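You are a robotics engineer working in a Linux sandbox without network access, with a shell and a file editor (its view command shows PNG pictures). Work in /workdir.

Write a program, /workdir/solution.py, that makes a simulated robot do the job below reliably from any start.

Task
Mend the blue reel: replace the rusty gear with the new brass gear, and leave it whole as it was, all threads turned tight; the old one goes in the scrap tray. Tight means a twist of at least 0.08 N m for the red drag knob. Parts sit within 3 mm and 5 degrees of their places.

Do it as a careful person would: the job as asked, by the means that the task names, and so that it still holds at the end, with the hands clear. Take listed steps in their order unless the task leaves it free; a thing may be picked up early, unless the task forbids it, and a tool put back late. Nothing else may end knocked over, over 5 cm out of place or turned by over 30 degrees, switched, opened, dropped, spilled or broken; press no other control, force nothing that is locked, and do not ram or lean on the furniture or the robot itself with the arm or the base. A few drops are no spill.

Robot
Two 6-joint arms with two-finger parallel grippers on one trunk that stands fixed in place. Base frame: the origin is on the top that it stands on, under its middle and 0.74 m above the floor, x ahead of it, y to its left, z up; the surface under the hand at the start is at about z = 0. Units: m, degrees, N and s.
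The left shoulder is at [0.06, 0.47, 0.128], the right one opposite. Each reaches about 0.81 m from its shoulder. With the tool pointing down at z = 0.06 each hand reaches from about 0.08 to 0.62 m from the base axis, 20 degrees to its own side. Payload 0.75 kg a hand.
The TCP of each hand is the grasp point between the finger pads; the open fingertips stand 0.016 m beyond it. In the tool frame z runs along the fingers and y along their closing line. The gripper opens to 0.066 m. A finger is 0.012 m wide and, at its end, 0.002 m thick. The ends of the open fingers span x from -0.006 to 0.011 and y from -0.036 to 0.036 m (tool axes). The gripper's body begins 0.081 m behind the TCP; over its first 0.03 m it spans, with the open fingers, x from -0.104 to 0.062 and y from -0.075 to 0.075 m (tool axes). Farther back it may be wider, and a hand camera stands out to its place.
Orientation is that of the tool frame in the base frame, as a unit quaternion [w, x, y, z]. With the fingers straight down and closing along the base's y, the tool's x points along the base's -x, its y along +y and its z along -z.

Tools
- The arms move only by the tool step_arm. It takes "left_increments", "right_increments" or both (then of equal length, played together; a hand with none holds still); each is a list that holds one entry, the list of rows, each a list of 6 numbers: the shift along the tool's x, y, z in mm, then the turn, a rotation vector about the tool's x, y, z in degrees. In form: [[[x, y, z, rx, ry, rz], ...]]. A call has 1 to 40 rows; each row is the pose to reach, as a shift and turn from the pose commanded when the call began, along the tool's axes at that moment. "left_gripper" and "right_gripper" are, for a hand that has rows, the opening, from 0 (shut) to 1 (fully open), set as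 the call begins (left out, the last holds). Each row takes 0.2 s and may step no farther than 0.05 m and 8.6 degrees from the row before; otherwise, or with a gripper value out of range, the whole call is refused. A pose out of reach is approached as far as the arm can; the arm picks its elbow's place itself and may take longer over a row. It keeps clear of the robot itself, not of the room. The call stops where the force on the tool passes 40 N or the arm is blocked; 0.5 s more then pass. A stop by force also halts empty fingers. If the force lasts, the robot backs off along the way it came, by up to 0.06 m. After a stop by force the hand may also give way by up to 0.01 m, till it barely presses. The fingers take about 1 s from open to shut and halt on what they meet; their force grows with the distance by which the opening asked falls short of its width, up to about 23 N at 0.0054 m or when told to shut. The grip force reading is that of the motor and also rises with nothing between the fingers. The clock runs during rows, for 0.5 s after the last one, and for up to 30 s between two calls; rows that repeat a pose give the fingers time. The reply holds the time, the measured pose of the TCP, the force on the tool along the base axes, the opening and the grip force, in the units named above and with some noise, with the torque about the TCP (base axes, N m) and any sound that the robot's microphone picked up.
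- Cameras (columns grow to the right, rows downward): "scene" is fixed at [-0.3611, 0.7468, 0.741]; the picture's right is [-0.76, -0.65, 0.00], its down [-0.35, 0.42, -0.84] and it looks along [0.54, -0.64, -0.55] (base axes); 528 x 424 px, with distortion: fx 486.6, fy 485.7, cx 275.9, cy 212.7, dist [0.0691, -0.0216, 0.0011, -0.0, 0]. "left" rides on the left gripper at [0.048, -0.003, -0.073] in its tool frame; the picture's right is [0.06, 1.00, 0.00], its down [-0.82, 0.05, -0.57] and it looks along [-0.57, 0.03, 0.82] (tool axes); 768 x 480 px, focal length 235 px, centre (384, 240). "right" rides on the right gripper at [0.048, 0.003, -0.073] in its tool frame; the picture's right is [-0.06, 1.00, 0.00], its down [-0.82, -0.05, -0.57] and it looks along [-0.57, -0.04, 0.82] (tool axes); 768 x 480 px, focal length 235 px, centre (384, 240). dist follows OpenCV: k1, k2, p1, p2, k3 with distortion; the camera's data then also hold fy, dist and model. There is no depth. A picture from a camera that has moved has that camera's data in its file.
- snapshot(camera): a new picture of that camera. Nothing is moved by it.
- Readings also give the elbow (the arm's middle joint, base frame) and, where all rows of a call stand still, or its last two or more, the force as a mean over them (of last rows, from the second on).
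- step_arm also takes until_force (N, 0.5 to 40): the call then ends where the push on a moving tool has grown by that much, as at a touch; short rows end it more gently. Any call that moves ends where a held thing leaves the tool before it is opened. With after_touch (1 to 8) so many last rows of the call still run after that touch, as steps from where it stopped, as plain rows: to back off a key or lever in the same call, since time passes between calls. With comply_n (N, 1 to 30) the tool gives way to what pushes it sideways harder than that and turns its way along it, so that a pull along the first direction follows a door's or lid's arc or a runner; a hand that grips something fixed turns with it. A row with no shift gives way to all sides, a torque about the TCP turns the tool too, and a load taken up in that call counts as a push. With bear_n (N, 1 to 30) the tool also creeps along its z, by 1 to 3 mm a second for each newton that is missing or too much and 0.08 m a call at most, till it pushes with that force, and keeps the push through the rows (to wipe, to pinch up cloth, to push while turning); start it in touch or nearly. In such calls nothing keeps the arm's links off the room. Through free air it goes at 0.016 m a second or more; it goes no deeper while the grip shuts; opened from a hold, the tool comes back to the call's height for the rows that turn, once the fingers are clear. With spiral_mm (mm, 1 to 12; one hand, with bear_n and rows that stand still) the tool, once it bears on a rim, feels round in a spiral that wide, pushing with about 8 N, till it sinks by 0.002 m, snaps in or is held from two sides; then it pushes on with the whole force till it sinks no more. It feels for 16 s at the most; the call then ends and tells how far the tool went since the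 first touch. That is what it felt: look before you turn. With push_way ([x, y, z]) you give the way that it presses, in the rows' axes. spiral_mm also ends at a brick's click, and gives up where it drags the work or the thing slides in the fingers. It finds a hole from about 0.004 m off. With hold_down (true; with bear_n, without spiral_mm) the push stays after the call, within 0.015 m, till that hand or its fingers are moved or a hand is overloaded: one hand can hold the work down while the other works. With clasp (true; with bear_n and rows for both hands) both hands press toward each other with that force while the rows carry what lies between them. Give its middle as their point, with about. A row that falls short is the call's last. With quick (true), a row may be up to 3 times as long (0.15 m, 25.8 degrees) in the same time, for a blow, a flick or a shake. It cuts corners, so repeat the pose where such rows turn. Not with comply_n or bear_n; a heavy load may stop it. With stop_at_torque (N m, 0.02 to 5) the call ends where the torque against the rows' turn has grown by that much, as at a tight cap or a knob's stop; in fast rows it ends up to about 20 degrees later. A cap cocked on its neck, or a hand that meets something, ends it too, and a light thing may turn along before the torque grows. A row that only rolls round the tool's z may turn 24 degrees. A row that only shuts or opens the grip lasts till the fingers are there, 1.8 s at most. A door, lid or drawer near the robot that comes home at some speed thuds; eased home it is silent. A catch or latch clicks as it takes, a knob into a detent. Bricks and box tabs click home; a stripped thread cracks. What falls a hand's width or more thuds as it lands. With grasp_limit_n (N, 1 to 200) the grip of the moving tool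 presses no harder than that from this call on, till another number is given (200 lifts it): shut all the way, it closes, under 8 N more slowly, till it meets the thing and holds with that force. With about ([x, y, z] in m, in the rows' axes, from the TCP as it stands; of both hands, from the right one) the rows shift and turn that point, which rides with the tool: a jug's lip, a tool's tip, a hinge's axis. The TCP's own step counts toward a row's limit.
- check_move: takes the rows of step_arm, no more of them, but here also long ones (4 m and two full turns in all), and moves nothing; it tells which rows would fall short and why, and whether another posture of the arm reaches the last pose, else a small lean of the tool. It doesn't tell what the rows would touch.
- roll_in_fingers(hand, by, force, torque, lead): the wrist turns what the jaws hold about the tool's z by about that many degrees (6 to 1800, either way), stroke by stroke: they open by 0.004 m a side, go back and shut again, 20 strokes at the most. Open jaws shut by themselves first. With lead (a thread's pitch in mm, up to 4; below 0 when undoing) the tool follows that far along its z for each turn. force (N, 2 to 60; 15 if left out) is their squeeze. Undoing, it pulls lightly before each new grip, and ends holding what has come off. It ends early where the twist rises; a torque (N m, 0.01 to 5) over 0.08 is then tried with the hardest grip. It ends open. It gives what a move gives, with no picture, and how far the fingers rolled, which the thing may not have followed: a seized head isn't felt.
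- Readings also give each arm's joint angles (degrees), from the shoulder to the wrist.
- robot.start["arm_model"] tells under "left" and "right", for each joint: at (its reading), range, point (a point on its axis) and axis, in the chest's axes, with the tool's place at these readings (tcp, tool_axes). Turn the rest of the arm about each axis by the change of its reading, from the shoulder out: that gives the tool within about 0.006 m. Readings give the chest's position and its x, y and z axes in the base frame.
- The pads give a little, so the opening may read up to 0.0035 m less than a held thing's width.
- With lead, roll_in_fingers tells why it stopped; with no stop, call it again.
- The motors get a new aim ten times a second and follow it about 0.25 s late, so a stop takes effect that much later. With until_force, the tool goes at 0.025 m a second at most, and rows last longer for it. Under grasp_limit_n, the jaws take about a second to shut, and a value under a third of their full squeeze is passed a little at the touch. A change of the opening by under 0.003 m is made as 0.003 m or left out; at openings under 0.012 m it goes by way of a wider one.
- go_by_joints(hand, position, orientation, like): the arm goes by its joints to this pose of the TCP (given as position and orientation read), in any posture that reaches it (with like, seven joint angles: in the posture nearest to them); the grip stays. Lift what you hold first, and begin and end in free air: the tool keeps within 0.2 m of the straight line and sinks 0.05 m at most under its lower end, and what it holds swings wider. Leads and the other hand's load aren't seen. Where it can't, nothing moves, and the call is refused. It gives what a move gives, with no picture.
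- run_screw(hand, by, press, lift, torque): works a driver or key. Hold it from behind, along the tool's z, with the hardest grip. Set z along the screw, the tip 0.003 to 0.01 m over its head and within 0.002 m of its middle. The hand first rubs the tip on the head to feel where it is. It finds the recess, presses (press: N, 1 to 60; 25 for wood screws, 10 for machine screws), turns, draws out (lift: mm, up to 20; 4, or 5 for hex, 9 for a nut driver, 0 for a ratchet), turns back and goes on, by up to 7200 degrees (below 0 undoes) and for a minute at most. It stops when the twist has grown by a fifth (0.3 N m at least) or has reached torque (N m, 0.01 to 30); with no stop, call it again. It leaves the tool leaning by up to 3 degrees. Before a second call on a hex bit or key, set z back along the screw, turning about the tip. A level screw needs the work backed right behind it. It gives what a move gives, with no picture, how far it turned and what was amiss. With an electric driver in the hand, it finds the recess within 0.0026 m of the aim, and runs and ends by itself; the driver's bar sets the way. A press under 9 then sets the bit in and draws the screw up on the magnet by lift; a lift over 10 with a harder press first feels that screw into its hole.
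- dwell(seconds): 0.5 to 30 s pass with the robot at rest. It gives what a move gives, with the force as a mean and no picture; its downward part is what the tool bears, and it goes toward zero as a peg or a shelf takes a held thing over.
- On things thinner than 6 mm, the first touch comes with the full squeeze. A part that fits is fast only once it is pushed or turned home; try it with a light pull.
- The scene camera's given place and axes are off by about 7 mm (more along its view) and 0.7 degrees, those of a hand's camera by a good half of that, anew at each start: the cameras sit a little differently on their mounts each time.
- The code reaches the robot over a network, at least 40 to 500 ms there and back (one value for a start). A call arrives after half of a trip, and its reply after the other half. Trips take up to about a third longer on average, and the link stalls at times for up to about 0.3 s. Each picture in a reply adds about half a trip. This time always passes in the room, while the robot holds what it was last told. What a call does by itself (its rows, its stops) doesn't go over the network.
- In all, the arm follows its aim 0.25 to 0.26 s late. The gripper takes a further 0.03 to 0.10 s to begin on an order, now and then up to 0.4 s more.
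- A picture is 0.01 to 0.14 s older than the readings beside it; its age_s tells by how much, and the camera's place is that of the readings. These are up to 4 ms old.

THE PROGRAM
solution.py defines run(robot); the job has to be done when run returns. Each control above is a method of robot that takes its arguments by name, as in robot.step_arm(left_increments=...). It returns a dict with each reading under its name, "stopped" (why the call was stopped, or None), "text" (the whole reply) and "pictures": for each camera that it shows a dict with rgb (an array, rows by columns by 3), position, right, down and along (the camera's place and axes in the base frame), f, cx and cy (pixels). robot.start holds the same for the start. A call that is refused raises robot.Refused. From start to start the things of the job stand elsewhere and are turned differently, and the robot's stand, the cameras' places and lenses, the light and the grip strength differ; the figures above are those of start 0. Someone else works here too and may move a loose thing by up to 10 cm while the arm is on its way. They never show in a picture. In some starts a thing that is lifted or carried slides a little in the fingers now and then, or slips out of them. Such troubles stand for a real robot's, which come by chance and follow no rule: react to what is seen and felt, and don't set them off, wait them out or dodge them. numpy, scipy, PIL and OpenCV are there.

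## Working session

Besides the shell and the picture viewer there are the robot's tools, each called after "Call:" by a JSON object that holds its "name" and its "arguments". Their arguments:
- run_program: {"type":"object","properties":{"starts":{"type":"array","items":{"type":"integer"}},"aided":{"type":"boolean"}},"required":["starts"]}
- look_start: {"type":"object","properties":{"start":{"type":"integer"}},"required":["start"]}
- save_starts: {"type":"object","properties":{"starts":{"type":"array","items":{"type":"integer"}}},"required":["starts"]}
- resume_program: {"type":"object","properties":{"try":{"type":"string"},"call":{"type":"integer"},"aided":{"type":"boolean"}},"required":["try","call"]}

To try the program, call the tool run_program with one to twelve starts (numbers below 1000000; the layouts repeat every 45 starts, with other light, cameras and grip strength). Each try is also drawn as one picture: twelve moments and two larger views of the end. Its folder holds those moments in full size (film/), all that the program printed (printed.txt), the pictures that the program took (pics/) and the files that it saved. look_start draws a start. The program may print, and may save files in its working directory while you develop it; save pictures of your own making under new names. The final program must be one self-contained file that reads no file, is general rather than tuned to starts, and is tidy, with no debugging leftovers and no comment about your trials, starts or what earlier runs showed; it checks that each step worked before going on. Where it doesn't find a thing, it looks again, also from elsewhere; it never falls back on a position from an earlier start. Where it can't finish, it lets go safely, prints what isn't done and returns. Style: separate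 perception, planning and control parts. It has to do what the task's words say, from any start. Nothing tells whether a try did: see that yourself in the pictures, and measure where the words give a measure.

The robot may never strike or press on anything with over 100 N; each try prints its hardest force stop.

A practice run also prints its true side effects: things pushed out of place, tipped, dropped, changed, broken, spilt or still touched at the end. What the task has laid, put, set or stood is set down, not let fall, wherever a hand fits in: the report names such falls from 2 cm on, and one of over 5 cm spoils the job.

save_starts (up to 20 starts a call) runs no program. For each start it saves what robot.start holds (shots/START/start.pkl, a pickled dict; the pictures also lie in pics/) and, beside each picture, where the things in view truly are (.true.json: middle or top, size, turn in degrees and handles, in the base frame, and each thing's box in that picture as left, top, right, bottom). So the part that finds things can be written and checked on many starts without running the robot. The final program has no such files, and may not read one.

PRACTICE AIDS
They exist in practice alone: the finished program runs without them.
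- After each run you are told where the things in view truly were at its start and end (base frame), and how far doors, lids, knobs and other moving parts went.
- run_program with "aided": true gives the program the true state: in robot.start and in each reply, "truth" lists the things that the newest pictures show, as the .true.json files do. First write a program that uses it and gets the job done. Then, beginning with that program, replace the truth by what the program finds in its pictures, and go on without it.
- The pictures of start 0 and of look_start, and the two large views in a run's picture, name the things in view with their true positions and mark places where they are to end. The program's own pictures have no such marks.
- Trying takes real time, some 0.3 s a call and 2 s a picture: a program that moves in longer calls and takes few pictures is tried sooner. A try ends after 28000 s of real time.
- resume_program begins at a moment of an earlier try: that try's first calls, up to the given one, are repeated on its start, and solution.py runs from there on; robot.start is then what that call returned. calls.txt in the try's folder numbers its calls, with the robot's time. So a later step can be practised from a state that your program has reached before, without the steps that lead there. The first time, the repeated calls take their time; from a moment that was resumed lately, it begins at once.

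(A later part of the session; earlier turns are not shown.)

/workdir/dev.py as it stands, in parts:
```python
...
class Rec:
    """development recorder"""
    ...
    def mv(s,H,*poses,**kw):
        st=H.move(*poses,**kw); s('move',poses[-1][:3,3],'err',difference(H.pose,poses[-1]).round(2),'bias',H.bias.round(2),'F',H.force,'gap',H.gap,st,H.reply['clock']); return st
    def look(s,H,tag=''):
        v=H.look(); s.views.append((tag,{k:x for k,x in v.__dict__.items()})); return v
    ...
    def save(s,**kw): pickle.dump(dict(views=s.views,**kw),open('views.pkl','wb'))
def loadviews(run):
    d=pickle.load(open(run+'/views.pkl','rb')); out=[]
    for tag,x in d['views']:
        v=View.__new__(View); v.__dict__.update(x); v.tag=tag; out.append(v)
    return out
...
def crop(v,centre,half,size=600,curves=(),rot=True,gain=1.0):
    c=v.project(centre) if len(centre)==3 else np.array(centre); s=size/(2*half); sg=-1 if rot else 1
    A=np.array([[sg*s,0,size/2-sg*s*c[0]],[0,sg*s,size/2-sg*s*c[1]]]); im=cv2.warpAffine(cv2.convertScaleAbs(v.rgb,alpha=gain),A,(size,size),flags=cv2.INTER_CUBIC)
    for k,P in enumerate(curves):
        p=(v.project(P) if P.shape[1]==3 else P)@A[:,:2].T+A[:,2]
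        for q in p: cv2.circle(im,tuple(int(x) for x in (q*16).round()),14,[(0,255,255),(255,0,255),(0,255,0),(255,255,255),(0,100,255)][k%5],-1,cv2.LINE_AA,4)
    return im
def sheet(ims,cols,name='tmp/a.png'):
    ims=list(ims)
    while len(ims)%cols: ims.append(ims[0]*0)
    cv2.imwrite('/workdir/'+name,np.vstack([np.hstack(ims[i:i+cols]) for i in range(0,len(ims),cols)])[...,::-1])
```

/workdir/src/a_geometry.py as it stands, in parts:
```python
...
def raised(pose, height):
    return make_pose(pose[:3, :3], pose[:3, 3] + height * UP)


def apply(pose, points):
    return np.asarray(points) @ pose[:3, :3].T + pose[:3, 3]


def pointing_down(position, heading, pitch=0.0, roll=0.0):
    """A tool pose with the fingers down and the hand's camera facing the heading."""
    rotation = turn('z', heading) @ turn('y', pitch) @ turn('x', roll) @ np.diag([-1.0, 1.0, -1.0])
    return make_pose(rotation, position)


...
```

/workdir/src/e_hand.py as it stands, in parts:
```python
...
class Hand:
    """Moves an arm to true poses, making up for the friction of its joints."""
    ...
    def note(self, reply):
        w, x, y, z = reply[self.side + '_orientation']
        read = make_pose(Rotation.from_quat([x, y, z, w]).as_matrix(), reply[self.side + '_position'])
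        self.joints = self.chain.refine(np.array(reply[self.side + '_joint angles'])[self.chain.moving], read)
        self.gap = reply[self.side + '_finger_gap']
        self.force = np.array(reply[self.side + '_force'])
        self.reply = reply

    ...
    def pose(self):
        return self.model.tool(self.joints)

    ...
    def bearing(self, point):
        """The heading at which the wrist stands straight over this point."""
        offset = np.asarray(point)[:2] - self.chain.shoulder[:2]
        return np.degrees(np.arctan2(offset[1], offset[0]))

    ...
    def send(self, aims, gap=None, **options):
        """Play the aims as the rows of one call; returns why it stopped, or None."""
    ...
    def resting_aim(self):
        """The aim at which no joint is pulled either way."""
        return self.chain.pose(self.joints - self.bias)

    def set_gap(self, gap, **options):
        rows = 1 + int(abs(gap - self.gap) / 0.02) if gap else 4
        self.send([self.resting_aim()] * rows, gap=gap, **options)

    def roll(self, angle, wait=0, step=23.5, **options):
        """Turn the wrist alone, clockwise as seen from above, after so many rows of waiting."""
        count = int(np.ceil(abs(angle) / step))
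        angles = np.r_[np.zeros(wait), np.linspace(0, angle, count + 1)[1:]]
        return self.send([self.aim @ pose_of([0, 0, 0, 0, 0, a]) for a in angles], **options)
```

Call:
{"name": "run_program", "arguments": {"starts": [0], "aided": true}}

```text
start 0: the program ran to its end; ended at 74 s after 32 calls; force stops 0; side effects: surf knob is still touched; picture: runs/009_start0/film.png
truly, at the start (base frame, m): brass gear middle [0.072, 0.263, 0.01], turned 79.0 degrees; gold spool middle [0.155, -0.05, 0.133], turned -90.0 degrees; red drag knob middle [0.155, -0.05, 0.169], turned -90.0 degrees; surf scrap top [0.137, -0.219, 0.004], turned -108.0 degrees; leaflet middle [0.417, -0.247, 0.133], turned -88.0 degrees; blue reel middle [0.169, -0.029, 0.091], turned -90.0 degrees; scrap tray middle [0.137, -0.219, 0.011], turned -108.0 degrees; reel cradle middle [0.155, -0.05, 0.02], turned -90.0 degrees
truly, at the end (base frame, m): brass gear middle [0.072, 0.263, 0.01], turned 79.0 degrees; gold spool middle [0.156, -0.05, 0.133], turned 90.0 degrees; red drag knob middle [0.155, -0.05, 0.173], turned -87.0 degrees; surf scrap top [0.137, -0.219, 0.004], turned -108.0 degrees; blue reel middle [0.169, -0.029, 0.091], turned -89.0 degrees; reel cradle middle [0.155, -0.05, 0.02], turned -90.0 degrees; scrap tray middle [0.137, -0.219, 0.011], turned -108.0 degrees; service mat middle [0.126, 0.213, 0.002], turned -88.0 degrees; leaflet middle [0.417, -0.247, 0.133], turned -88.0 degrees
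```

```bash
cd /workdir; r=$(ls -d runs/* | tail -1); cat $r/log.txt | cut -c1-250 | grep -v left_; python3 -c "
exec(open('/workdir/dev.py').read())
V=loadviews('$r'); sheet([crop(v,[.155,-.05,.165],85,400) for v in V[1:]],4)"
```

```text
[9] move [ 0.1551 -0.0495  0.23  ] err [-0.37 -0.   -4.15 -0.63 -0.14 -0.24] bias [ 0.12  0.24  0.21 -0.19 -0.05  0.27] F [ -2.2 -15.8  -5.8] gap 0.066 None 5.3
[20] move [ 0.1551 -0.0495  0.2   ] err [-0.44  1.26 -1.19 -0.5  -0.04  0.41] bias [ 0.24  0.65 -0.22 -0.3   0.31  0.1 ] F [ 2.8 12.1  6.6] gap 0.066 None 11.8
[24] move [ 0.1551 -0.0495  0.1775] err [ 0.95 -0.15 -3.09 -0.32  0.12 -0.12] bias [ 0.13  0.86 -0.11 -0.26  0.23  0.08] F [ 4.1 19.1  3.6] gap 0.066 None 13.2
[78] undo 0 None 0.0452 23.3 [ 0.1569 -0.0494  0.1747] [-2.1 -8.6 -3.9] [0.4, -0.05, -0.08] 22.6 None
[81] 
[90] back 0 None 0.046 [ 0.1563 -0.0491  0.1747] 26.2
[104] undo 1 None 0.0365 22.7 [ 0.1557 -0.0491  0.1752] [-0.4  0.7  0.5] [-0.01, 0.16, -0.03] 29.4 None
[109] [('gold spool', [0.156, -0.05, 0.133], 90.0, 0, [0.107, 0.159]), ('red drag knob', [0.155, -0.05, 0.17], -84.0, 0, [0.16, 0.179])]
[115] back 1 None 0.0465 [ 0.156  -0.0493  0.1751] 33.1
[126] undo 2 None 0.0365 23.8 [ 0.1558 -0.0491  0.1756] [2.4 6.5 5.3] [-0.1, 0.14, -0.01] 36.3 None
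[129] 
[138] back 2 None 0.0465 [ 0.1559 -0.0494  0.1752] 40.5
[148] undo 3 None 0.0362 23.2 [ 0.1557 -0.0489  0.1756] [-1.3 -2.   0.5] [0.36, -0.13, 0.01] 43.6 None
[153] [('gold spool', [0.156, -0.05, 0.133], 90.0, 0, [0.107, 0.159]), ('red drag knob', [0.156, -0.05, 0.171], -85.0, 0, [0.161, 0.18])]
[159] back 3 None 0.0462 [ 0.1557 -0.0494  0.175 ] 47.4
[171] undo 4 None 0.0362 23.1 [ 0.1557 -0.0492  0.1755] [0.5 3.  3.6] [-0.06, 0.17, -0.03] 50.5 None
[173] 
[185] back 4 None 0.0462 [ 0.156  -0.0494  0.1754] 54.7
[200] undo 5 None 0.0362 22.8 [ 0.1555 -0.0491  0.1754] [-2.4 -7.6 -0.1] [0.46, -0.1, -0.03] 57.9 None
[206] [('gold spool', [0.156, -0.05, 0.133], 90.0, 0, [0.107, 0.159]), ('red drag knob', [0.155, -0.05, 0.172], -86.0, 0, [0.162, 0.181])]
[214] back 5 None 0.0462 [ 0.1561 -0.0495  0.175 ] 62.5
[229] undo 6 None 0.0362 22.9 [ 0.1555 -0.0491  0.1754] [-1.3 -7.2  0. ] [0.4, -0.11, -0.05] 65.6 None
[232] 
[242] back 6 None 0.0462 [ 0.1559 -0.0492  0.175 ] 69.8
[256] undo 7 None 0.0365 23.0 [ 0.1555 -0.0493  0.1754] [-1.2 -1.3  0.8] [0.23, -0.05, -0.05] 73.1 None
[261] [('gold spool', [0.156, -0.05, 0.133], 90.0, 0, [0.107, 0.159]), ('red drag knob', [0.155, -0.05, 0.173], -87.0, 0, [0.163, 0.182])]
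[261] clock: 73.1
right_position: [0.1567, -0.0511, 0.1766]
right_orientation: [0.004, 0.894, -0.448, 0.004]
right_force: [-1.2, -1.3, 0.8]
right_ft_torque: [0.23, -0.05, -0.05]
right_finger_gap: 0.0365
right_finger_force: 23.0
right_joint angles: [77.1, 14.5, 0.0, 80.7, -0.4, 85.3, -49.7]
right_elbow: [0.0901, -0.3401, 0.4038]
right joints allow a turn about the tool's z of: [220.0, -120.0]
chest position: [0.0001, -0.0002, 0.1281]
chest axes: [[1.0, 0.0, 0.0], [0.0, 1.0, 0.0], [0.0, 0.0, 1.0]]
```

View /workdir/tmp/a.png

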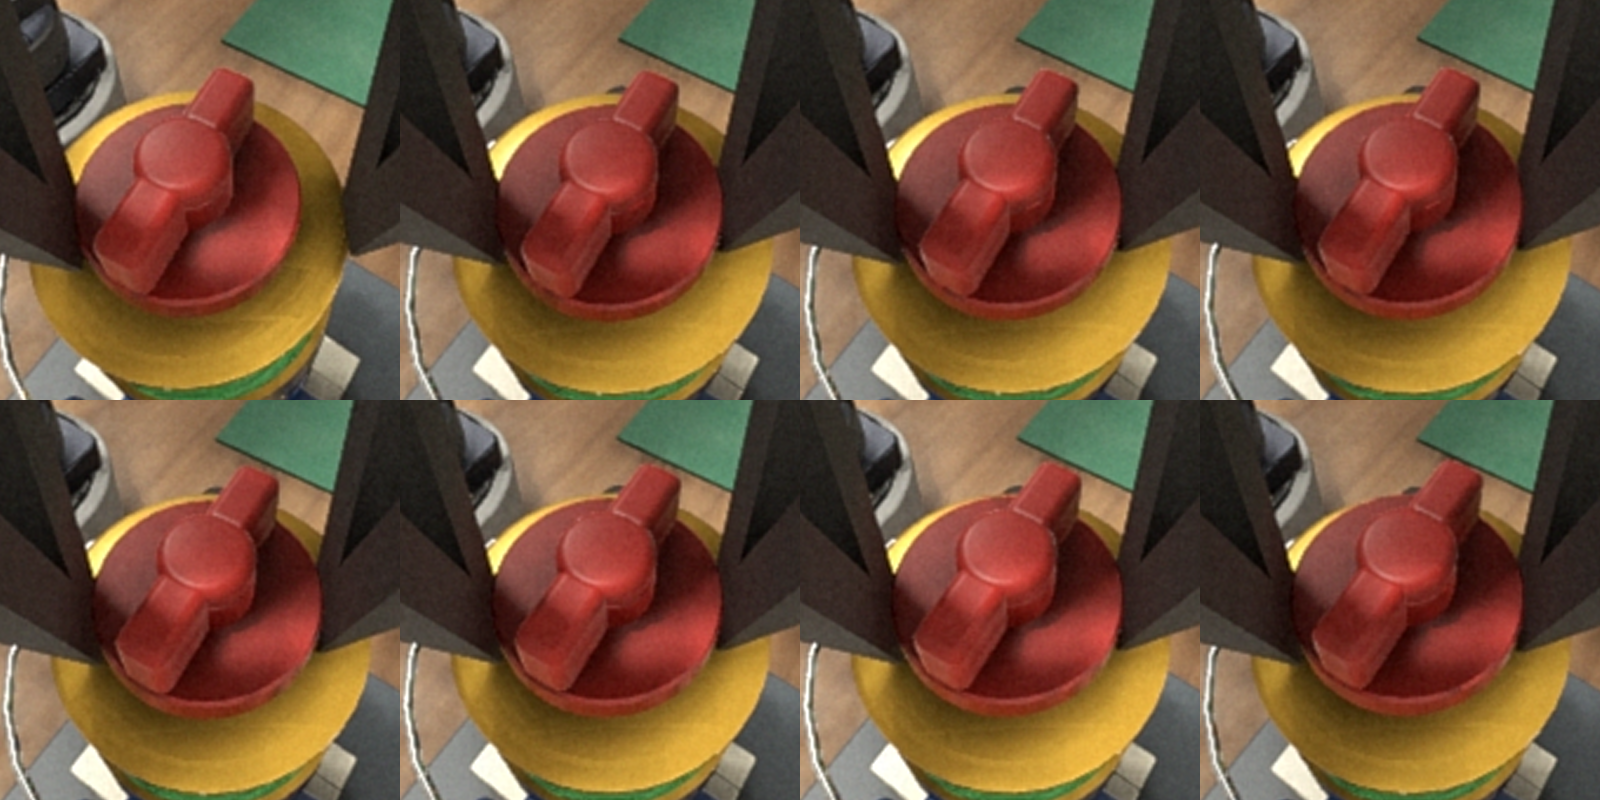

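```bash
cd /workdir; tail -3 runs/009_start0/calls.txt; cat >> dev.py <<'E'
def devhand(robot,n,side='right',err=None,bias=None):
    st=pickle.load(open(f'/workdir/shots/{n}/start.pkl','rb')); now=robot.start
    class Fake: start=st
    H=Hand(Fake,side); H.robot=robot
    if err: H.model.errors=pickle.load(open(f'/workdir/runs/{err}/err.pkl','rb'))
    if side+'_position' in now: H.note(now)
    else: H.note(robot.dwell(seconds=0.5))
    if bias is not None: H.bias=np.array(bias,float)
    H.aim=H.resting_aim()
    return H
def tr(robot,cam='right',names=('gear','spool','knob','bearing')):
    return [(t['name'],t['centre'],t['size'],t['yaw'],t['tilt'],t['foot_top_z']) for t in robot.snapshot(camera=cam)['truth'] if any(n in t['name'] for n in names)]
E
cat > solution.py <<'E'
exec(open('/workdir/dev.py').read())
def run(robot):
    R=Rec(); R(list(robot.start)); H=devhand(robot,0,err='006_start0',bias=[0.13,0.86,-0.11,-0.26,0.23,0.08])
    try:
        st=H.roll(210,wait=2,gap=.046)
        for k in range(7):
            st=H.roll(-330,wait=3,gap=0); R('undo',k,st,H.gap,H.position,H.force,H.reply['right_ft_torque'],H.reply['clock'],H.reply['right_joint angles'][-1],H.reply['text'].split('\n')[-1]); 
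            R(tr(robot,names=['knob'])); R.look(H)
            if k==6: break
            st=H.roll(330,wait=2,gap=.046); R('back',k,st,H.gap,H.position,H.reply['clock'])
            H.send([raised(H.aim,.001)])
    finally: R.save()
E
```

```text
30 73.1 s step_arm
31 73.3 s snapshot
32 73.7 s snapshot
```

Call:
{"name": "resume_program", "arguments": {"try": "009_start0", "call": 30, "aided": true}}

```text
start 0: the program ran to its end; ended at 149 s after 34 calls; force stops 0; side effects: surf knob is still touched; picture: runs/010_start0/film.png
truly, at the start (base frame, m): brass gear middle [0.072, 0.263, 0.01], turned 79.0 degrees; gold spool middle [0.155, -0.05, 0.133], turned -90.0 degrees; red drag knob middle [0.155, -0.05, 0.169], turned -90.0 degrees; surf scrap top [0.137, -0.219, 0.004], turned -108.0 degrees; leaflet middle [0.417, -0.247, 0.133], turned -88.0 degrees; blue reel middle [0.169, -0.029, 0.091], turned -90.0 degrees; scrap tray middle [0.137, -0.219, 0.011], turned -108.0 degrees; reel cradle middle [0.155, -0.05, 0.02], turned -90.0 degrees
truly, at the end (base frame, m): brass gear middle [0.072, 0.263, 0.01], turned 79.0 degrees; gold spool middle [0.156, -0.05, 0.133], turned 90.0 degrees; red drag knob middle [0.156, -0.05, 0.177], turned 61.0 degrees; surf scrap top [0.137, -0.219, 0.004], turned -108.0 degrees; blue reel middle [0.169, -0.029, 0.091], turned -89.0 degrees; reel cradle middle [0.155, -0.05, 0.02], turned -90.0 degrees; scrap tray middle [0.137, -0.219, 0.011], turned -108.0 degrees; service mat middle [0.126, 0.213, 0.002], turned -88.0 degrees; leaflet middle [0.417, -0.247, 0.133], turned -88.0 degrees
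```

```bash
cd /workdir; r=$(ls -d runs/* | tail -1); echo $r; cat $r/log.txt | cut -c1-450 | grep -v "^left_"; python3 -c "
exec(open('/workdir/dev.py').read())
V=loadviews('$r'); sheet([crop(v,[.155,-.05,.165],85,400) for v in V],4)"
```

```text
runs/010_start0
[0] ['stopped', 'text', 'clock', 'left_position', 'left_orientation', 'left_force', 'left_ft_torque', 'left_finger_gap', 'left_finger_force', 'left_joint angles', 'left_elbow', 'right_position', 'right_orientation', 'right_force', 'right_ft_torque', 'right_finger_gap', 'right_finger_force', 'right_joint angles', 'right_elbow', "right joints allow a turn about the tool's z of", 'chest position', 'chest axes', 'truth', 'pictures', 'arm_model']
[17] undo 0 None 0.0367 [ 0.1558 -0.0495  0.1761] [2.  7.3 9.3] [-0.44, 0.25, -0.03] 81.2 -169.3 chest axes: [[1.0, 0.0, 0.0], [0.0, 1.0, 0.0], [0.0, 0.0, 1.0]]
[19] [('red drag knob', [0.155, -0.05, 0.174], [0.038, 0.038, 0.019], -117.0, 0, [0.164, 0.183])]
[31] back 0 None 0.0457 [ 0.1561 -0.0496  0.1749] 87.2
[48] undo 1 None 0.0365 [ 0.1555 -0.0498  0.1756] [ -2.3 -10.   -2.2] [0.5, -0.14, 0.0] 92.9 -169.5 chest axes: [[1.0, 0.0, 0.0], [0.0, 1.0, 0.0], [0.0, 0.0, 1.0]]
[51] [('red drag knob', [0.155, -0.05, 0.175], [0.038, 0.038, 0.019], -147.0, 0, [0.165, 0.184])]
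[63] back 1 None 0.0465 [ 0.156  -0.0497  0.1755] 98.6
[82] undo 2 None 0.0365 [ 0.1556 -0.0494  0.1765] [1.4 7.8 5.5] [-0.38, -0.01, -0.02] 104.1 -169.4 chest axes: [[1.0, 0.0, 0.0], [0.0, 1.0, 0.0], [0.0, 0.0, 1.0]]
[84] [('red drag knob', [0.155, -0.05, 0.175], [0.038, 0.038, 0.019], -177.0, 0, [0.166, 0.185])]
[97] back 2 None 0.0465 [ 0.1558 -0.0495  0.1762] 109.7
[116] undo 3 None 0.0367 [ 0.1558 -0.0497  0.1775] [1.2 5.7 3.2] [-0.49, 0.0, -0.03] 115.2 -169.3 chest axes: [[1.0, 0.0, 0.0], [0.0, 1.0, 0.0], [0.0, 0.0, 1.0]]
[117] [('red drag knob', [0.156, -0.05, 0.176], [0.038, 0.038, 0.019], 152.0, 0, [0.167, 0.186])]
[129] back 3 None 0.0457 [ 0.1564 -0.0494  0.1773] 120.8
[150] undo 4 None 0.0365 [ 0.1557 -0.0494  0.1781] [0.8 1.9 1.5] [-0.12, 0.15, -0.06] 126.3 -169.3 chest axes: [[1.0, 0.0, 0.0], [0.0, 1.0, 0.0], [0.0, 0.0, 1.0]]
[153] [('red drag knob', [0.156, -0.05, 0.176], [0.038, 0.038, 0.019], 122.0, 0, [0.166, 0.185])]
[164] back 4 None 0.0465 [ 0.1557 -0.0494  0.178 ] 131.4
[182] undo 5 None 0.0365 [ 0.1555 -0.0497  0.1784] [-0.2  8.1  4.3] [-0.46, 0.01, -0.01] 136.9 -169.4 chest axes: [[1.0, 0.0, 0.0], [0.0, 1.0, 0.0], [0.0, 0.0, 1.0]]
[184] [('red drag knob', [0.155, -0.05, 0.175], [0.038, 0.038, 0.019], 92.0, 0, [0.166, 0.185])]
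[195] back 5 None 0.0465 [ 0.1561 -0.0499  0.1784] 142.5
[212] undo 6 None 0.0367 [ 0.1559 -0.0495  0.1806] [0.3 1.9 1.8] [-0.11, 0.15, -0.01] 148.0 -169.2 chest axes: [[1.0, 0.0, 0.0], [0.0, 1.0, 0.0], [0.0, 0.0, 1.0]]
[214] [('red drag knob', [0.156, -0.05, 0.177], [0.038, 0.038, 0.019], 61.0, 0, [0.167, 0.186])]
```

```bash
cd /workdir; tail -3 runs/010_start0/calls.txt; cat > solution.py <<'E'
exec(open('/workdir/dev.py').read())
def run(robot):
    R=Rec(); H=devhand(robot,0,err='006_start0',bias=[0.13,0.86,-0.11,-0.26,0.23,0.08])
    c=np.array([.1553,-.0495]); b=H.bearing(c)
    def P(z,dx=0,dy=0,dh=0,p=0): return pointing_down([c[0]+dx,c[1]+dy,z],b+dh,p)
    def Q(x,y,z,p=0): return pointing_down([x,y,z],H.bearing([x,y]),p)
    try:
        H.set_gap(.048); H.roll(169); R.mv(H,P(.2)); R.mv(H,P(.1842),pace=.006); R.look(H,'knobfree'); H.set_gap(0); R(H.gap,H.position)
        R.mv(H,P(.21),pace=.006); R.look(H,'knobheld'); R(tr(robot))
        R.mv(H,Q(.25,-.21,.21),Q(.25,-.21,.04)); R.mv(H,Q(.25,-.21,.0178),pace=.006); H.set_gap(.05); R.mv(H,Q(.25,-.21,.06)); R.look(H,'knobparked')
        R.mv(H,Q(.25,-.21,.22),P(.22),gap=.066); R.mv(H,P(.19)); R.look(H,'spool top')
        R.mv(H,P(.155),pace=.008); H.set_gap(0); R(H.gap,H.position); R.look(H,'spool grip')
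        R.mv(H,P(.19),pace=.008); R.look(H,'spool half'); R.mv(H,P(.235),pace=.008); R.look(H,'spool held'); R(tr(robot))
        R.mv(H,Q(.23,-.32,.235),Q(.23,-.32,.07)); R.mv(H,Q(.23,-.32,.048),pace=.006); H.set_gap(.066); R.mv(H,Q(.23,-.32,.10)); R.look(H,'spoolparked')
        R.mv(H,Q(.23,-.32,.22),P(.22)); R.mv(H,P(.19)); R.look(H,'open'); R.mv(H,P(.15)); R.look(H,'open');  R(tr(robot))
        R.mv(H,P(.19)); R.mv(H,P(.185,-.003,-.015,0,-20)); R.look(H,'open'); R.mv(H,P(.16,-.008,-.04,0,-45)); R.look(H,'side'); R.mv(H,P(.16,.02,-.035,40,-30)); R.look(H,'side')
        R.mv(H,P(.21))
    finally: R.save()
E
```

```text
62 148.0 s step_arm
63 148.3 s snapshot
64 148.7 s snapshot
```

Call:
{"name": "resume_program", "arguments": {"try": "010_start0", "call": 62, "aided": true}}

```text
start 0: the program ran to its end; ended at 209 s after 44 calls; force stops 0; side effects: none; picture: runs/011_start0/film.png
truly, at the start (base frame, m): brass gear middle [0.072, 0.263, 0.01], turned 79.0 degrees; gold spool middle [0.155, -0.05, 0.133], turned -90.0 degrees; red drag knob middle [0.155, -0.05, 0.169], turned -90.0 degrees; surf scrap top [0.137, -0.219, 0.004], turned -108.0 degrees; leaflet middle [0.417, -0.247, 0.133], turned -88.0 degrees; blue reel middle [0.169, -0.029, 0.091], turned -90.0 degrees; scrap tray middle [0.137, -0.219, 0.011], turned -108.0 degrees; reel cradle middle [0.155, -0.05, 0.02], turned -90.0 degrees
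truly, at the end (base frame, m): brass gear middle [0.072, 0.263, 0.01], turned 79.0 degrees; spool bearing middle [0.155, -0.05, 0.125], turned -89.0 degrees; gold spool middle [0.232, -0.319, 0.026], turned 53.0 degrees; red drag knob middle [0.25, -0.211, 0.01], turned 37.0 degrees; rusty gear middle [0.155, -0.05, 0.116], turned -89.0 degrees; surf scrap top [0.137, -0.219, 0.004], turned -108.0 degrees; blue reel middle [0.168, -0.029, 0.091], turned -89.0 degrees; reel cradle middle [0.155, -0.05, 0.02], turned -90.0 degrees; scrap tray middle [0.137, -0.219, 0.011], turned -108.0 degrees; service mat middle [0.126, 0.213, 0.002], turned -88.0 degrees; leaflet middle [0.417, -0.247, 0.133], turned -88.0 degrees
```

```bash
cd /workdir; r=$(ls -d runs/* | tail -1); echo $r; cat $r/log.txt | cut -c1-550 | grep -v "^left_"; python3 -c "
exec(open('/workdir/dev.py').read())
V=loadviews('$r'); sheet([crop(v,apply(v.tool,[0,0,.03]),120,480) for v in V],4)"
```

```text
runs/011_start0
[11] move [ 0.1553 -0.0495  0.2   ] err [ 0.32  0.21 -4.23 -0.39  0.18  1.04] bias [ 0.08  1.12  0.08 -0.2   0.08 -0.62] F [ 1.3  1.1 -6.5] gap 0.0478 None 152.5
[14] move [ 0.1553 -0.0495  0.1842] err [ 0.22  0.12 -0.34 -0.2   0.12  0.26] bias [ 0.04  1.26 -0.07 -0.15  0.25 -0.84] F [ 5.4 18.5  4.1] gap 0.0478 None 153.6
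[23] 0.0365 [ 0.1556 -0.0492  0.1834]
[31] move [ 0.1553 -0.0495  0.21  ] err [-0.24  0.27 -3.17 -0.22 -0.09 -0.16] bias [ 0.11  1.38  0.17 -0.25  0.01 -0.66] F [ 1.6  2.1 -7.3] gap 0.0365 None 157.3
[35] [('brass gear', [0.072, 0.263, 0.01], [0.024, 0.024, 0.011], 79.0, 0, [0.004, 0.015]), ('gold spool', [0.155, -0.05, 0.133], [0.057, 0.057, 0.052], 90.0, 0, [0.107, 0.159]), ('red drag knob', [0.155, -0.05, 0.2], [0.038, 0.038, 0.019], 60.0, 0, [0.19, 0.209])]
[47] move [ 0.25 -0.21  0.04] err [ 2.38  3.7   5.65  0.68 -0.3   0.29] bias [ 0.07  1.12 -0.41 -0.11  0.35 -0.98] F [-0.6  1.9  8. ] gap 0.0365 None 161.9
[51] move [ 0.25   -0.21    0.0178] err [ 0.84  1.17  1.23  0.39 -0.11  0.03] bias [ 0.01  1.01 -0.48  0.02  0.25 -1.15] F [-0.4  2.2  5.9] gap 0.0365 None 163.6
[56] move [ 0.25 -0.21  0.06] err [ 0.04 -0.14 -1.77  0.09  0.16 -0.03] bias [-0.08  1.15 -0.37  0.18  0.03 -1.31] F [  0.9   0.9 -10.8] gap 0.0505 None 165.8
[66] move [ 0.1553 -0.0495  0.22  ] err [ 0.66 -3.1  -0.04 -0.06 -0.29 -0.83] bias [-0.11  0.72  0.25 -0.03 -0.17 -0.77] F [ -3.4 -15.7  -8.1] gap 0.066 None 169.9
[68] move [ 0.1553 -0.0495  0.19  ] err [-0.82 -0.46  0.71 -0.31 -0.06  0.21] bias [-0.    0.76  0.09 -0.12  0.15 -0.8 ] F [-0.1  0.6  5.4] gap 0.066 None 171.1
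[73] move [ 0.1553 -0.0495  0.155 ] err [-0.96  0.67 -0.7   0.06 -0.11  0.22] bias [ 0.13  0.8   0.13 -0.19  0.01 -0.81] F [0.5 0.6 6. ] gap 0.066 None 173.2
[80] 0.0553 [ 0.1549 -0.0489  0.1534]
[90] move [ 0.1553 -0.0495  0.19  ] err [ 0.09  0.86 -5.28 -0.54  0.01 -0.07] bias [ 0.18  1.22  0.23 -0.26 -0.14 -0.71] F [ 0.8  3.6 -8.3] gap 0.0553 None 177.4
[99] move [ 0.1553 -0.0495  0.235 ] err [-0.37  0.42 -3.89 -0.22  0.13 -0.13] bias [ 0.19  1.34  0.58 -0.21 -0.44 -0.6 ] F [-1.6 -5.8 -8.8] gap 0.0553 None 180.0
[103] [('brass gear', [0.072, 0.263, 0.01], [0.024, 0.024, 0.011], 79.0, 0, [0.004, 0.015]), ('gold spool', [0.155, -0.05, 0.211], [0.057, 0.057, 0.052], 90.0, 0, [0.185, 0.237]), ('red drag knob', [0.25, -0.211, 0.01], [0.038, 0.038, 0.019], 37.0, 0, [0.0, 0.019])]
[116] move [ 0.23 -0.32  0.07] err [ 4.04  2.59  5.94  0.53 -0.3  -0.05] bias [-0.06  1.2  -0.12 -0.04  0.11 -0.9 ] F [-1.8  1.4  6.8] gap 0.0553 None 185.4
[120] move [ 0.23  -0.32   0.048] err [ 3.34  1.62  1.53  0.63 -0.49 -0.08] bias [-0.33  1.16 -0.34  0.1  -0.18 -1.2 ] F [0.3 0.  7.3] gap 0.0553 None 187.1
[124] move [ 0.23 -0.32  0.1 ] err [ 1.46  0.31 -0.37  0.47 -0.25 -0.01] bias [-0.57  1.12 -0.25  0.25 -0.58 -1.51] F [ 3.7  1.7 -9.2] gap 0.066 None 189.4
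[133] move [ 0.1553 -0.0495  0.22  ] err [-3.49 -4.46  0.07 -0.46 -0.3  -0.18] bias [-0.22  0.56  0.45 -0.02 -0.54 -1.04] F [ -3.1 -16.8  -7.3] gap 0.066 None 194.0
[135] move [ 0.1553 -0.0495  0.19  ] err [-2.5  -0.1   0.11 -0.63 -0.09 -0.09] bias [ 0.08  0.77  0.14 -0.18 -0.02 -0.67] F [-0.5  0.6  5.6] gap 0.066 None 195.1
[139] move [ 0.1553 -0.0495  0.15  ] err [-1.04 -0.39  0.3  -0.32 -0.13  0.37] bias [ 0.23  0.81  0.04 -0.32  0.24 -0.75] F [-0.9  1.1  5.4] gap 0.066 None 196.7
[143] [('brass gear', [0.072, 0.263, 0.01], [0.024, 0.024, 0.011], 79.0, 0, [0.004, 0.015]), ('spool bearing', [0.155, -0.05, 0.125], [0.017, 0.017, 0.008], -89.0, 0, [0.121, 0.129]), ('gold spool', [0.232, -0.319, 0.026], [0.057, 0.057, 0.052], 53.0, 0, [0.0, 0.052]), ('red drag knob', [0.25, -0.211, 0.01], [0.038, 0.038, 0.019], 37.0, 0, [0.0, 0.019]), ('rusty gear', [0.155, -0.05, 0.116], [0.024, 0.024, 0.011], -89.0, 0, [0.11, 0.121])]
[146] move [ 0.1553 -0.0495  0.19  ] err [ 0.11  1.14 -6.07 -0.31  0.26  0.03] bias [ 0.18  1.2   0.29 -0.19 -0.15 -0.83] F [ 0.5  2.6 -7.2] gap 0.066 None 198.7
[148] move [ 0.1523 -0.0645  0.185 ] err [ 0.18 -0.84  2.31  0.02  0.42 -0.02] bias [-0.01  1.07  0.11  0.2   0.2  -1.1 ] F [ 3.1 16.   3.6] gap 0.066 None 200.4
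[155] move [ 0.1473 -0.0895  0.16  ] err [-0.13 -0.4   2.67  0.41  0.27  0.05] bias [-0.17  0.78  0.11  0.9   0.26 -1.8 ] F [ 1.5 13.4 -0.2] gap 0.066 None 202.8
[160] move [ 0.1753 -0.0845  0.16  ] err [ 0.99 -0.14 -1.33 -0.76 -0.15 -0.36] bias [-0.06  0.99 -0.13  0.29  0.44 -1.1 ] F [ -7.1 -10.6  -3.2] gap 0.066 None 205.9
[168] move [ 0.1553 -0.0495  0.21  ] err [ 1.55 -0.04 -0.15  0.59 -0.54 -0.17] bias [-0.08  0.68  0.34  0.02 -0.21 -0.99] F [ -2.8 -16.9  -6.7] gap 0.066 None 209.3
```

View /workdir/tmp/a.png

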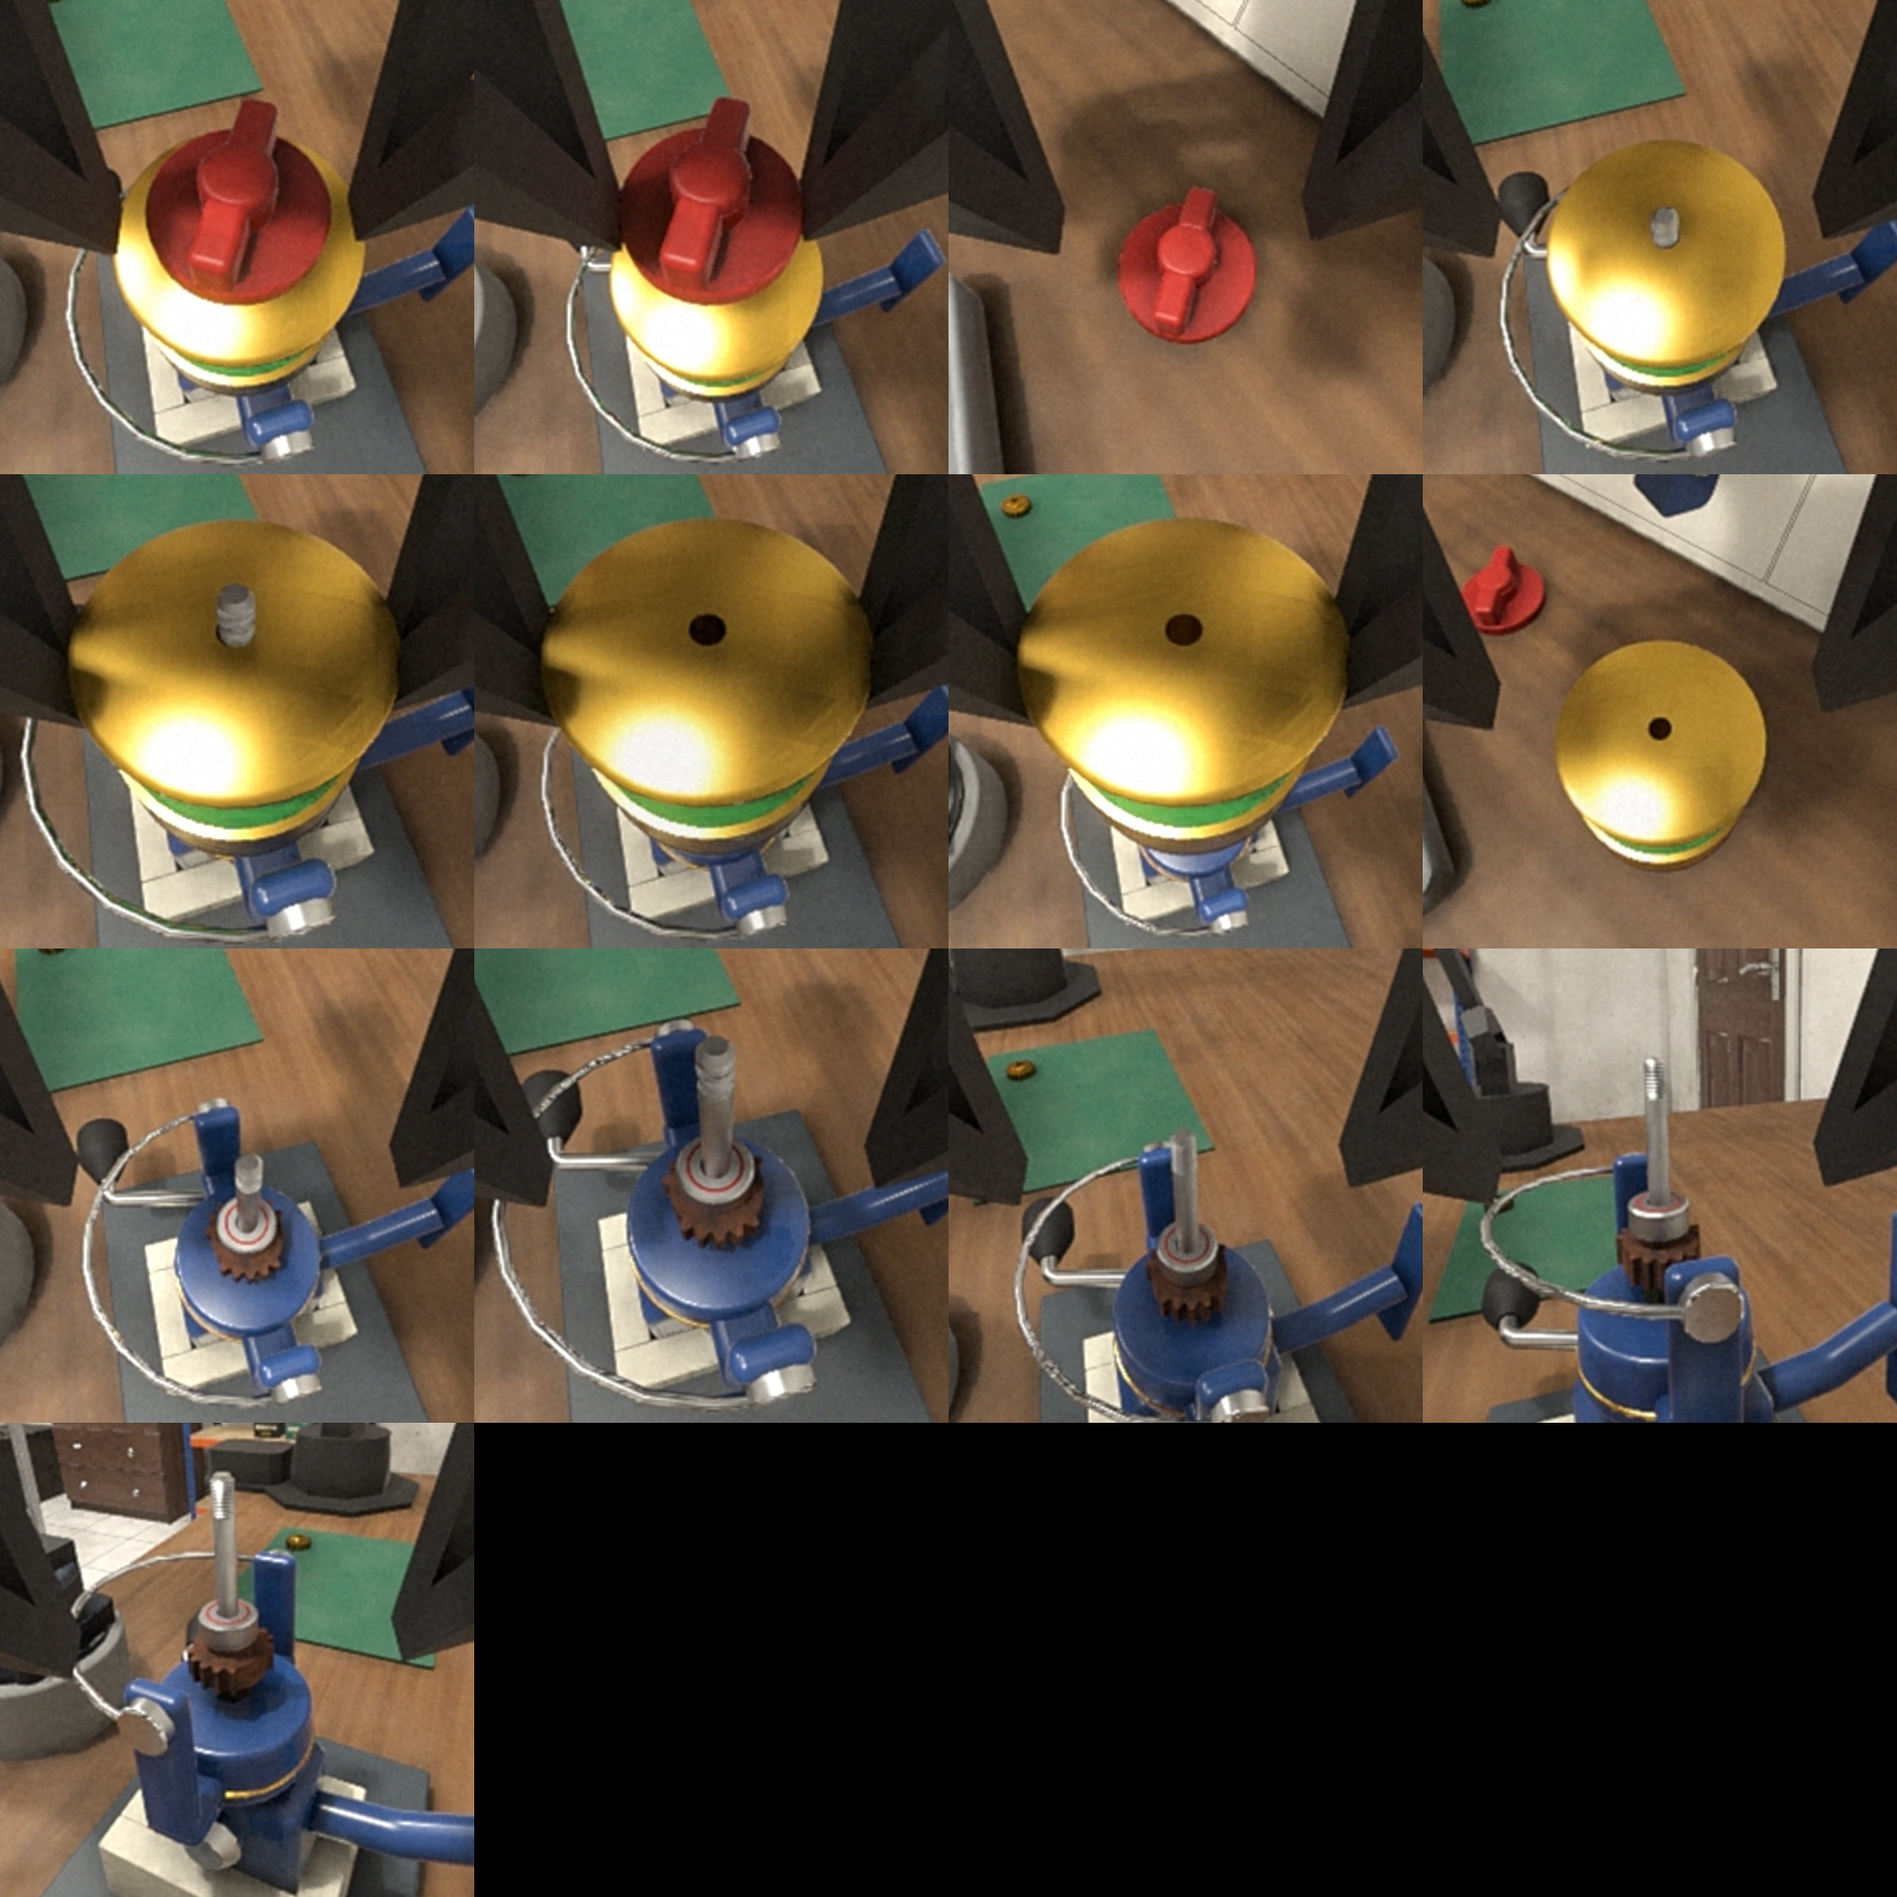

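```bash
cd /workdir; cat > solution.py <<'E'
exec(open('/workdir/dev.py').read())
def run(robot):
    R=Rec(); H=Hand(robot,'right'); rng=np.random.default_rng(0); rec=[]
    def Q(x,y,z,p=0): return pointing_down([x,y,z],H.bearing([x,y]),p)
    R.mv(H,Q(.22,-.12,.28),Q(.235,-.08,.2)); R.mv(H,Q(.235,-.08,.185))
    q0=H.joints.copy(); H.bias[1]=0.75
    prof={'A':[0,0,.45,.8,.95,1],'B':[0,0,.5,1],'C':[0,0,1],'D':[0,0,.2,.4,.6,.8,1]}
    for name in 'ABCD':
        for k in range(7):
            r=np.array([.9,0,2.0,0,-1.6,0]); q=q0+rng.uniform(-.4,.4,6)*(r!=0)
            base=np.where(r!=0,q,H.joints-H.bias)
            before=H.joints.copy()
            H.send([H.chain.pose(base-r*(1-p)) for p in prof[name]])
            e=H.joints-base; R(name,e.round(2),(H.joints-before).round(2)[[1,3]],H.reply['clock'])
    for k in range(8):
        r=np.array([.9,3.5,-2.0,1.6,-1.6,0]); q=q0+rng.uniform(-.4,.4,6)*(r!=0)
        H.send([H.chain.pose(q-r*(1-p)) for p in prof['A']]); R('E',(H.joints-q).round(2),H.reply['clock'])
E
```

```text
(no output)
```

Call:
{"name": "run_program", "arguments": {"starts": [0,6,12,17,23,30], "aided": true}}

```text
start 0: the program ran to its end; ended at 71 s after 38 calls; force stops 0; side effects: none; picture: runs/012_start0/film.png
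truly, at the start (base frame, m): brass gear middle [0.072, 0.263, 0.01], turned 79.0 degrees; gold spool middle [0.155, -0.05, 0.133], turned -90.0 degrees; red drag knob middle [0.155, -0.05, 0.169], turned -90.0 degrees; surf scrap top [0.137, -0.219, 0.004], turned -108.0 degrees; leaflet middle [0.417, -0.247, 0.133], turned -88.0 degrees; blue reel middle [0.169, -0.029, 0.091], turned -90.0 degrees; scrap tray middle [0.137, -0.219, 0.011], turned -108.0 degrees; reel cradle middle [0.155, -0.05, 0.02], turned -90.0 degrees
truly, at the end (base frame, m): brass gear middle [0.072, 0.263, 0.01], turned 79.0 degrees; gold spool middle [0.155, -0.05, 0.133], turned -90.0 degrees; red drag knob middle [0.155, -0.05, 0.169], turned -90.0 degrees; surf scrap top [0.137, -0.219, 0.004], turned -108.0 degrees; blue reel middle [0.169, -0.029, 0.091], turned -90.0 degrees; reel cradle middle [0.155, -0.05, 0.02], turned -90.0 degrees; scrap tray middle [0.137, -0.219, 0.011], turned -108.0 degrees; leaflet middle [0.417, -0.247, 0.133], turned -88.0 degrees; service mat middle [0.126, 0.213, 0.002], turned -88.0 degrees

start 6: the program crashed; ended at 51 s after 31 calls; force stops 0; side effects: none; picture: runs/012_start6/film.png
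truly, at the start (base frame, m): brass gear middle [0.105, 0.147, 0.01], turned -48.0 degrees; gold spool middle [0.155, -0.05, 0.133], turned -90.0 degrees; red drag knob middle [0.155, -0.05, 0.169], turned -90.0 degrees; surf scrap top [0.095, -0.22, 0.004], turned -88.0 degrees; leaflet middle [0.451, -0.176, 0.133], turned -99.0 degrees; blue reel middle [0.169, -0.029, 0.091], turned -90.0 degrees; scrap tray middle [0.095, -0.22, 0.011], turned -88.0 degrees; reel cradle middle [0.155, -0.05, 0.02], turned -90.0 degrees; service mat middle [0.125, 0.227, 0.002], turned -108.0 degrees
truly, at the end (base frame, m): brass gear middle [0.105, 0.147, 0.01], turned -48.0 degrees; gold spool middle [0.155, -0.05, 0.133], turned -90.0 degrees; red drag knob middle [0.155, -0.05, 0.169], turned -90.0 degrees; surf scrap top [0.095, -0.22, 0.004], turned -88.0 degrees; blue reel middle [0.169, -0.029, 0.091], turned -90.0 degrees; reel cradle middle [0.155, -0.05, 0.02], turned -90.0 degrees; leaflet middle [0.451, -0.176, 0.133], turned -99.0 degrees; scrap tray middle [0.095, -0.22, 0.011], turned -88.0 degrees; service mat middle [0.125, 0.227, 0.002], turned -108.0 degrees
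Traceback (most recent call last):
  File "solution.py", line 17, in run
    H.send([H.chain.pose(q-r*(1-p)) for p in prof['A']]); R('E',(H.joints-q).round(2),H.reply['clock'])
    ~~~~~~^^^^^^^^^^^^^^^^^^^^^^^^^^^^^^^^^^^^^^^^^^^^^^
  File "/workdir/src/e_hand.py", line 49, in send
    reply = self.robot.step_arm(**arguments, **options)
Refused: row 1 steps farther than a row can; nothing moved

start 12: the program ran to its end; ended at 75 s after 38 calls; force stops 0; side effects: none; picture: runs/012_start12/film.png
truly, at the start (base frame, m): brass gear middle [0.196, 0.314, 0.008], turned -126.0 degrees; gold spool middle [0.155, -0.05, 0.133], turned -90.0 degrees; red drag knob middle [0.155, -0.05, 0.169], turned -90.0 degrees; surf scrap top [0.145, -0.269, 0.004], turned -113.0 degrees; leaflet middle [0.457, -0.191, 0.133], turned -88.0 degrees; blue reel middle [0.169, -0.029, 0.091], turned -90.0 degrees; scrap tray middle [0.145, -0.269, 0.011], turned -113.0 degrees; reel cradle middle [0.155, -0.05, 0.02], turned -90.0 degrees; service mat middle [0.151, 0.215, 0.002], turned -97.0 degrees
truly, at the end (base frame, m): brass gear middle [0.196, 0.314, 0.008], turned -126.0 degrees; gold spool middle [0.155, -0.05, 0.133], turned -90.0 degrees; red drag knob middle [0.155, -0.05, 0.169], turned -90.0 degrees; surf scrap top [0.145, -0.269, 0.004], turned -113.0 degrees; blue reel middle [0.169, -0.029, 0.091], turned -90.0 degrees; reel cradle middle [0.155, -0.05, 0.02], turned -90.0 degrees; leaflet middle [0.457, -0.191, 0.133], turned -88.0 degrees; scrap tray middle [0.145, -0.269, 0.011], turned -113.0 degrees; service mat middle [0.151, 0.215, 0.002], turned -97.0 degrees

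start 17: the program ran to its end; ended at 78 s after 38 calls; force stops 0; side effects: none; picture: runs/012_start17/film.png
truly, at the start (base frame, m): brass gear middle [0.151, 0.115, 0.01], turned 41.0 degrees; gold spool middle [0.155, -0.05, 0.133], turned -90.0 degrees; red drag knob middle [0.155, -0.05, 0.169], turned -90.0 degrees; leaflet middle [0.45, -0.241, 0.133], turned -92.0 degrees; blue reel middle [0.169, -0.029, 0.091], turned -90.0 degrees; scrap tray middle [0.088, -0.224, 0.011], turned -125.0 degrees; reel cradle middle [0.155, -0.05, 0.02], turned -90.0 degrees
truly, at the end (base frame, m): brass gear middle [0.151, 0.115, 0.01], turned 41.0 degrees; gold spool middle [0.155, -0.05, 0.133], turned -90.0 degrees; red drag knob middle [0.155, -0.05, 0.169], turned -90.0 degrees; blue reel middle [0.169, -0.029, 0.091], turned -90.0 degrees; reel cradle middle [0.155, -0.05, 0.02], turned -90.0 degrees; scrap tray middle [0.088, -0.224, 0.011], turned -125.0 degrees; leaflet middle [0.45, -0.241, 0.133], turned -92.0 degrees; service mat middle [0.094, 0.187, 0.002], turned -103.0 degrees

start 23: the program ran to its end; ended at 64 s after 38 calls; force stops 0; side effects: none; picture: runs/012_start23/film.png
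truly, at the start (base frame, m): brass gear middle [0.158, 0.137, 0.01], turned -125.0 degrees; gold spool middle [0.155, -0.05, 0.133], turned -90.0 degrees; red drag knob middle [0.155, -0.05, 0.169], turned -90.0 degrees; surf scrap top [0.111, -0.214, 0.004], turned -80.0 degrees; leaflet middle [0.403, -0.193, 0.133], turned -89.0 degrees; blue reel middle [0.169, -0.029, 0.091], turned -90.0 degrees; scrap tray middle [0.111, -0.214, 0.011], turned -80.0 degrees; reel cradle middle [0.155, -0.05, 0.02], turned -90.0 degrees
truly, at the end (base frame, m): brass gear middle [0.158, 0.137, 0.01], turned -125.0 degrees; gold spool middle [0.155, -0.05, 0.133], turned -90.0 degrees; red drag knob middle [0.155, -0.05, 0.169], turned -90.0 degrees; surf scrap top [0.111, -0.214, 0.004], turned -80.0 degrees; blue reel middle [0.169, -0.029, 0.091], turned -90.0 degrees; reel cradle middle [0.155, -0.05, 0.02], turned -90.0 degrees; leaflet middle [0.403, -0.193, 0.133], turned -89.0 degrees; scrap tray middle [0.111, -0.214, 0.011], turned -80.0 degrees; service mat middle [0.128, 0.207, 0.002], turned -87.0 degrees

start 30: the program crashed; ended at 6 s after 3 calls; force stops 0; side effects: none; picture: runs/012_start30/film.png
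truly, at the start (base frame, m): brass gear middle [0.175, 0.308, 0.01], turned -103.0 degrees; gold spool middle [0.155, -0.05, 0.133], turned -90.0 degrees; red drag knob middle [0.155, -0.05, 0.169], turned -90.0 degrees; surf scrap top [0.128, -0.229, 0.004], turned -101.0 degrees; leaflet middle [0.408, -0.206, 0.133], turned -88.0 degrees; blue reel middle [0.169, -0.029, 0.091], turned -90.0 degrees; reel cradle middle [0.155, -0.05, 0.02], turned -90.0 degrees; scrap tray middle [0.128, -0.229, 0.011], turned -101.0 degrees; service mat middle [0.1, 0.223, 0.002], turned -88.0 degrees
truly, at the end (base frame, m): brass gear middle [0.175, 0.308, 0.01], turned -103.0 degrees; gold spool middle [0.155, -0.05, 0.133], turned -90.0 degrees; red drag knob middle [0.155, -0.05, 0.169], turned -90.0 degrees; surf scrap top [0.128, -0.229, 0.004], turned -101.0 degrees; blue reel middle [0.169, -0.029, 0.091], turned -90.0 degrees; reel cradle middle [0.155, -0.05, 0.02], turned -90.0 degrees; leaflet middle [0.408, -0.206, 0.133], turned -88.0 degrees; scrap tray middle [0.128, -0.229, 0.011], turned -101.0 degrees; service mat middle [0.1, 0.223, 0.002], turned -88.0 degrees
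Traceback (most recent call last):
  File "solution.py", line 13, in run
    H.send([H.chain.pose(base-r*(1-p)) for p in prof[name]])
    ~~~~~~^^^^^^^^^^^^^^^^^^^^^^^^^^^^^^^^^^^^^^^^^^^^^^^^^^
  File "/workdir/src/e_hand.py", line 49, in send
    reply = self.robot.step_arm(**arguments, **options)
Refused: row 1 steps farther than a row can; nothing moved
```

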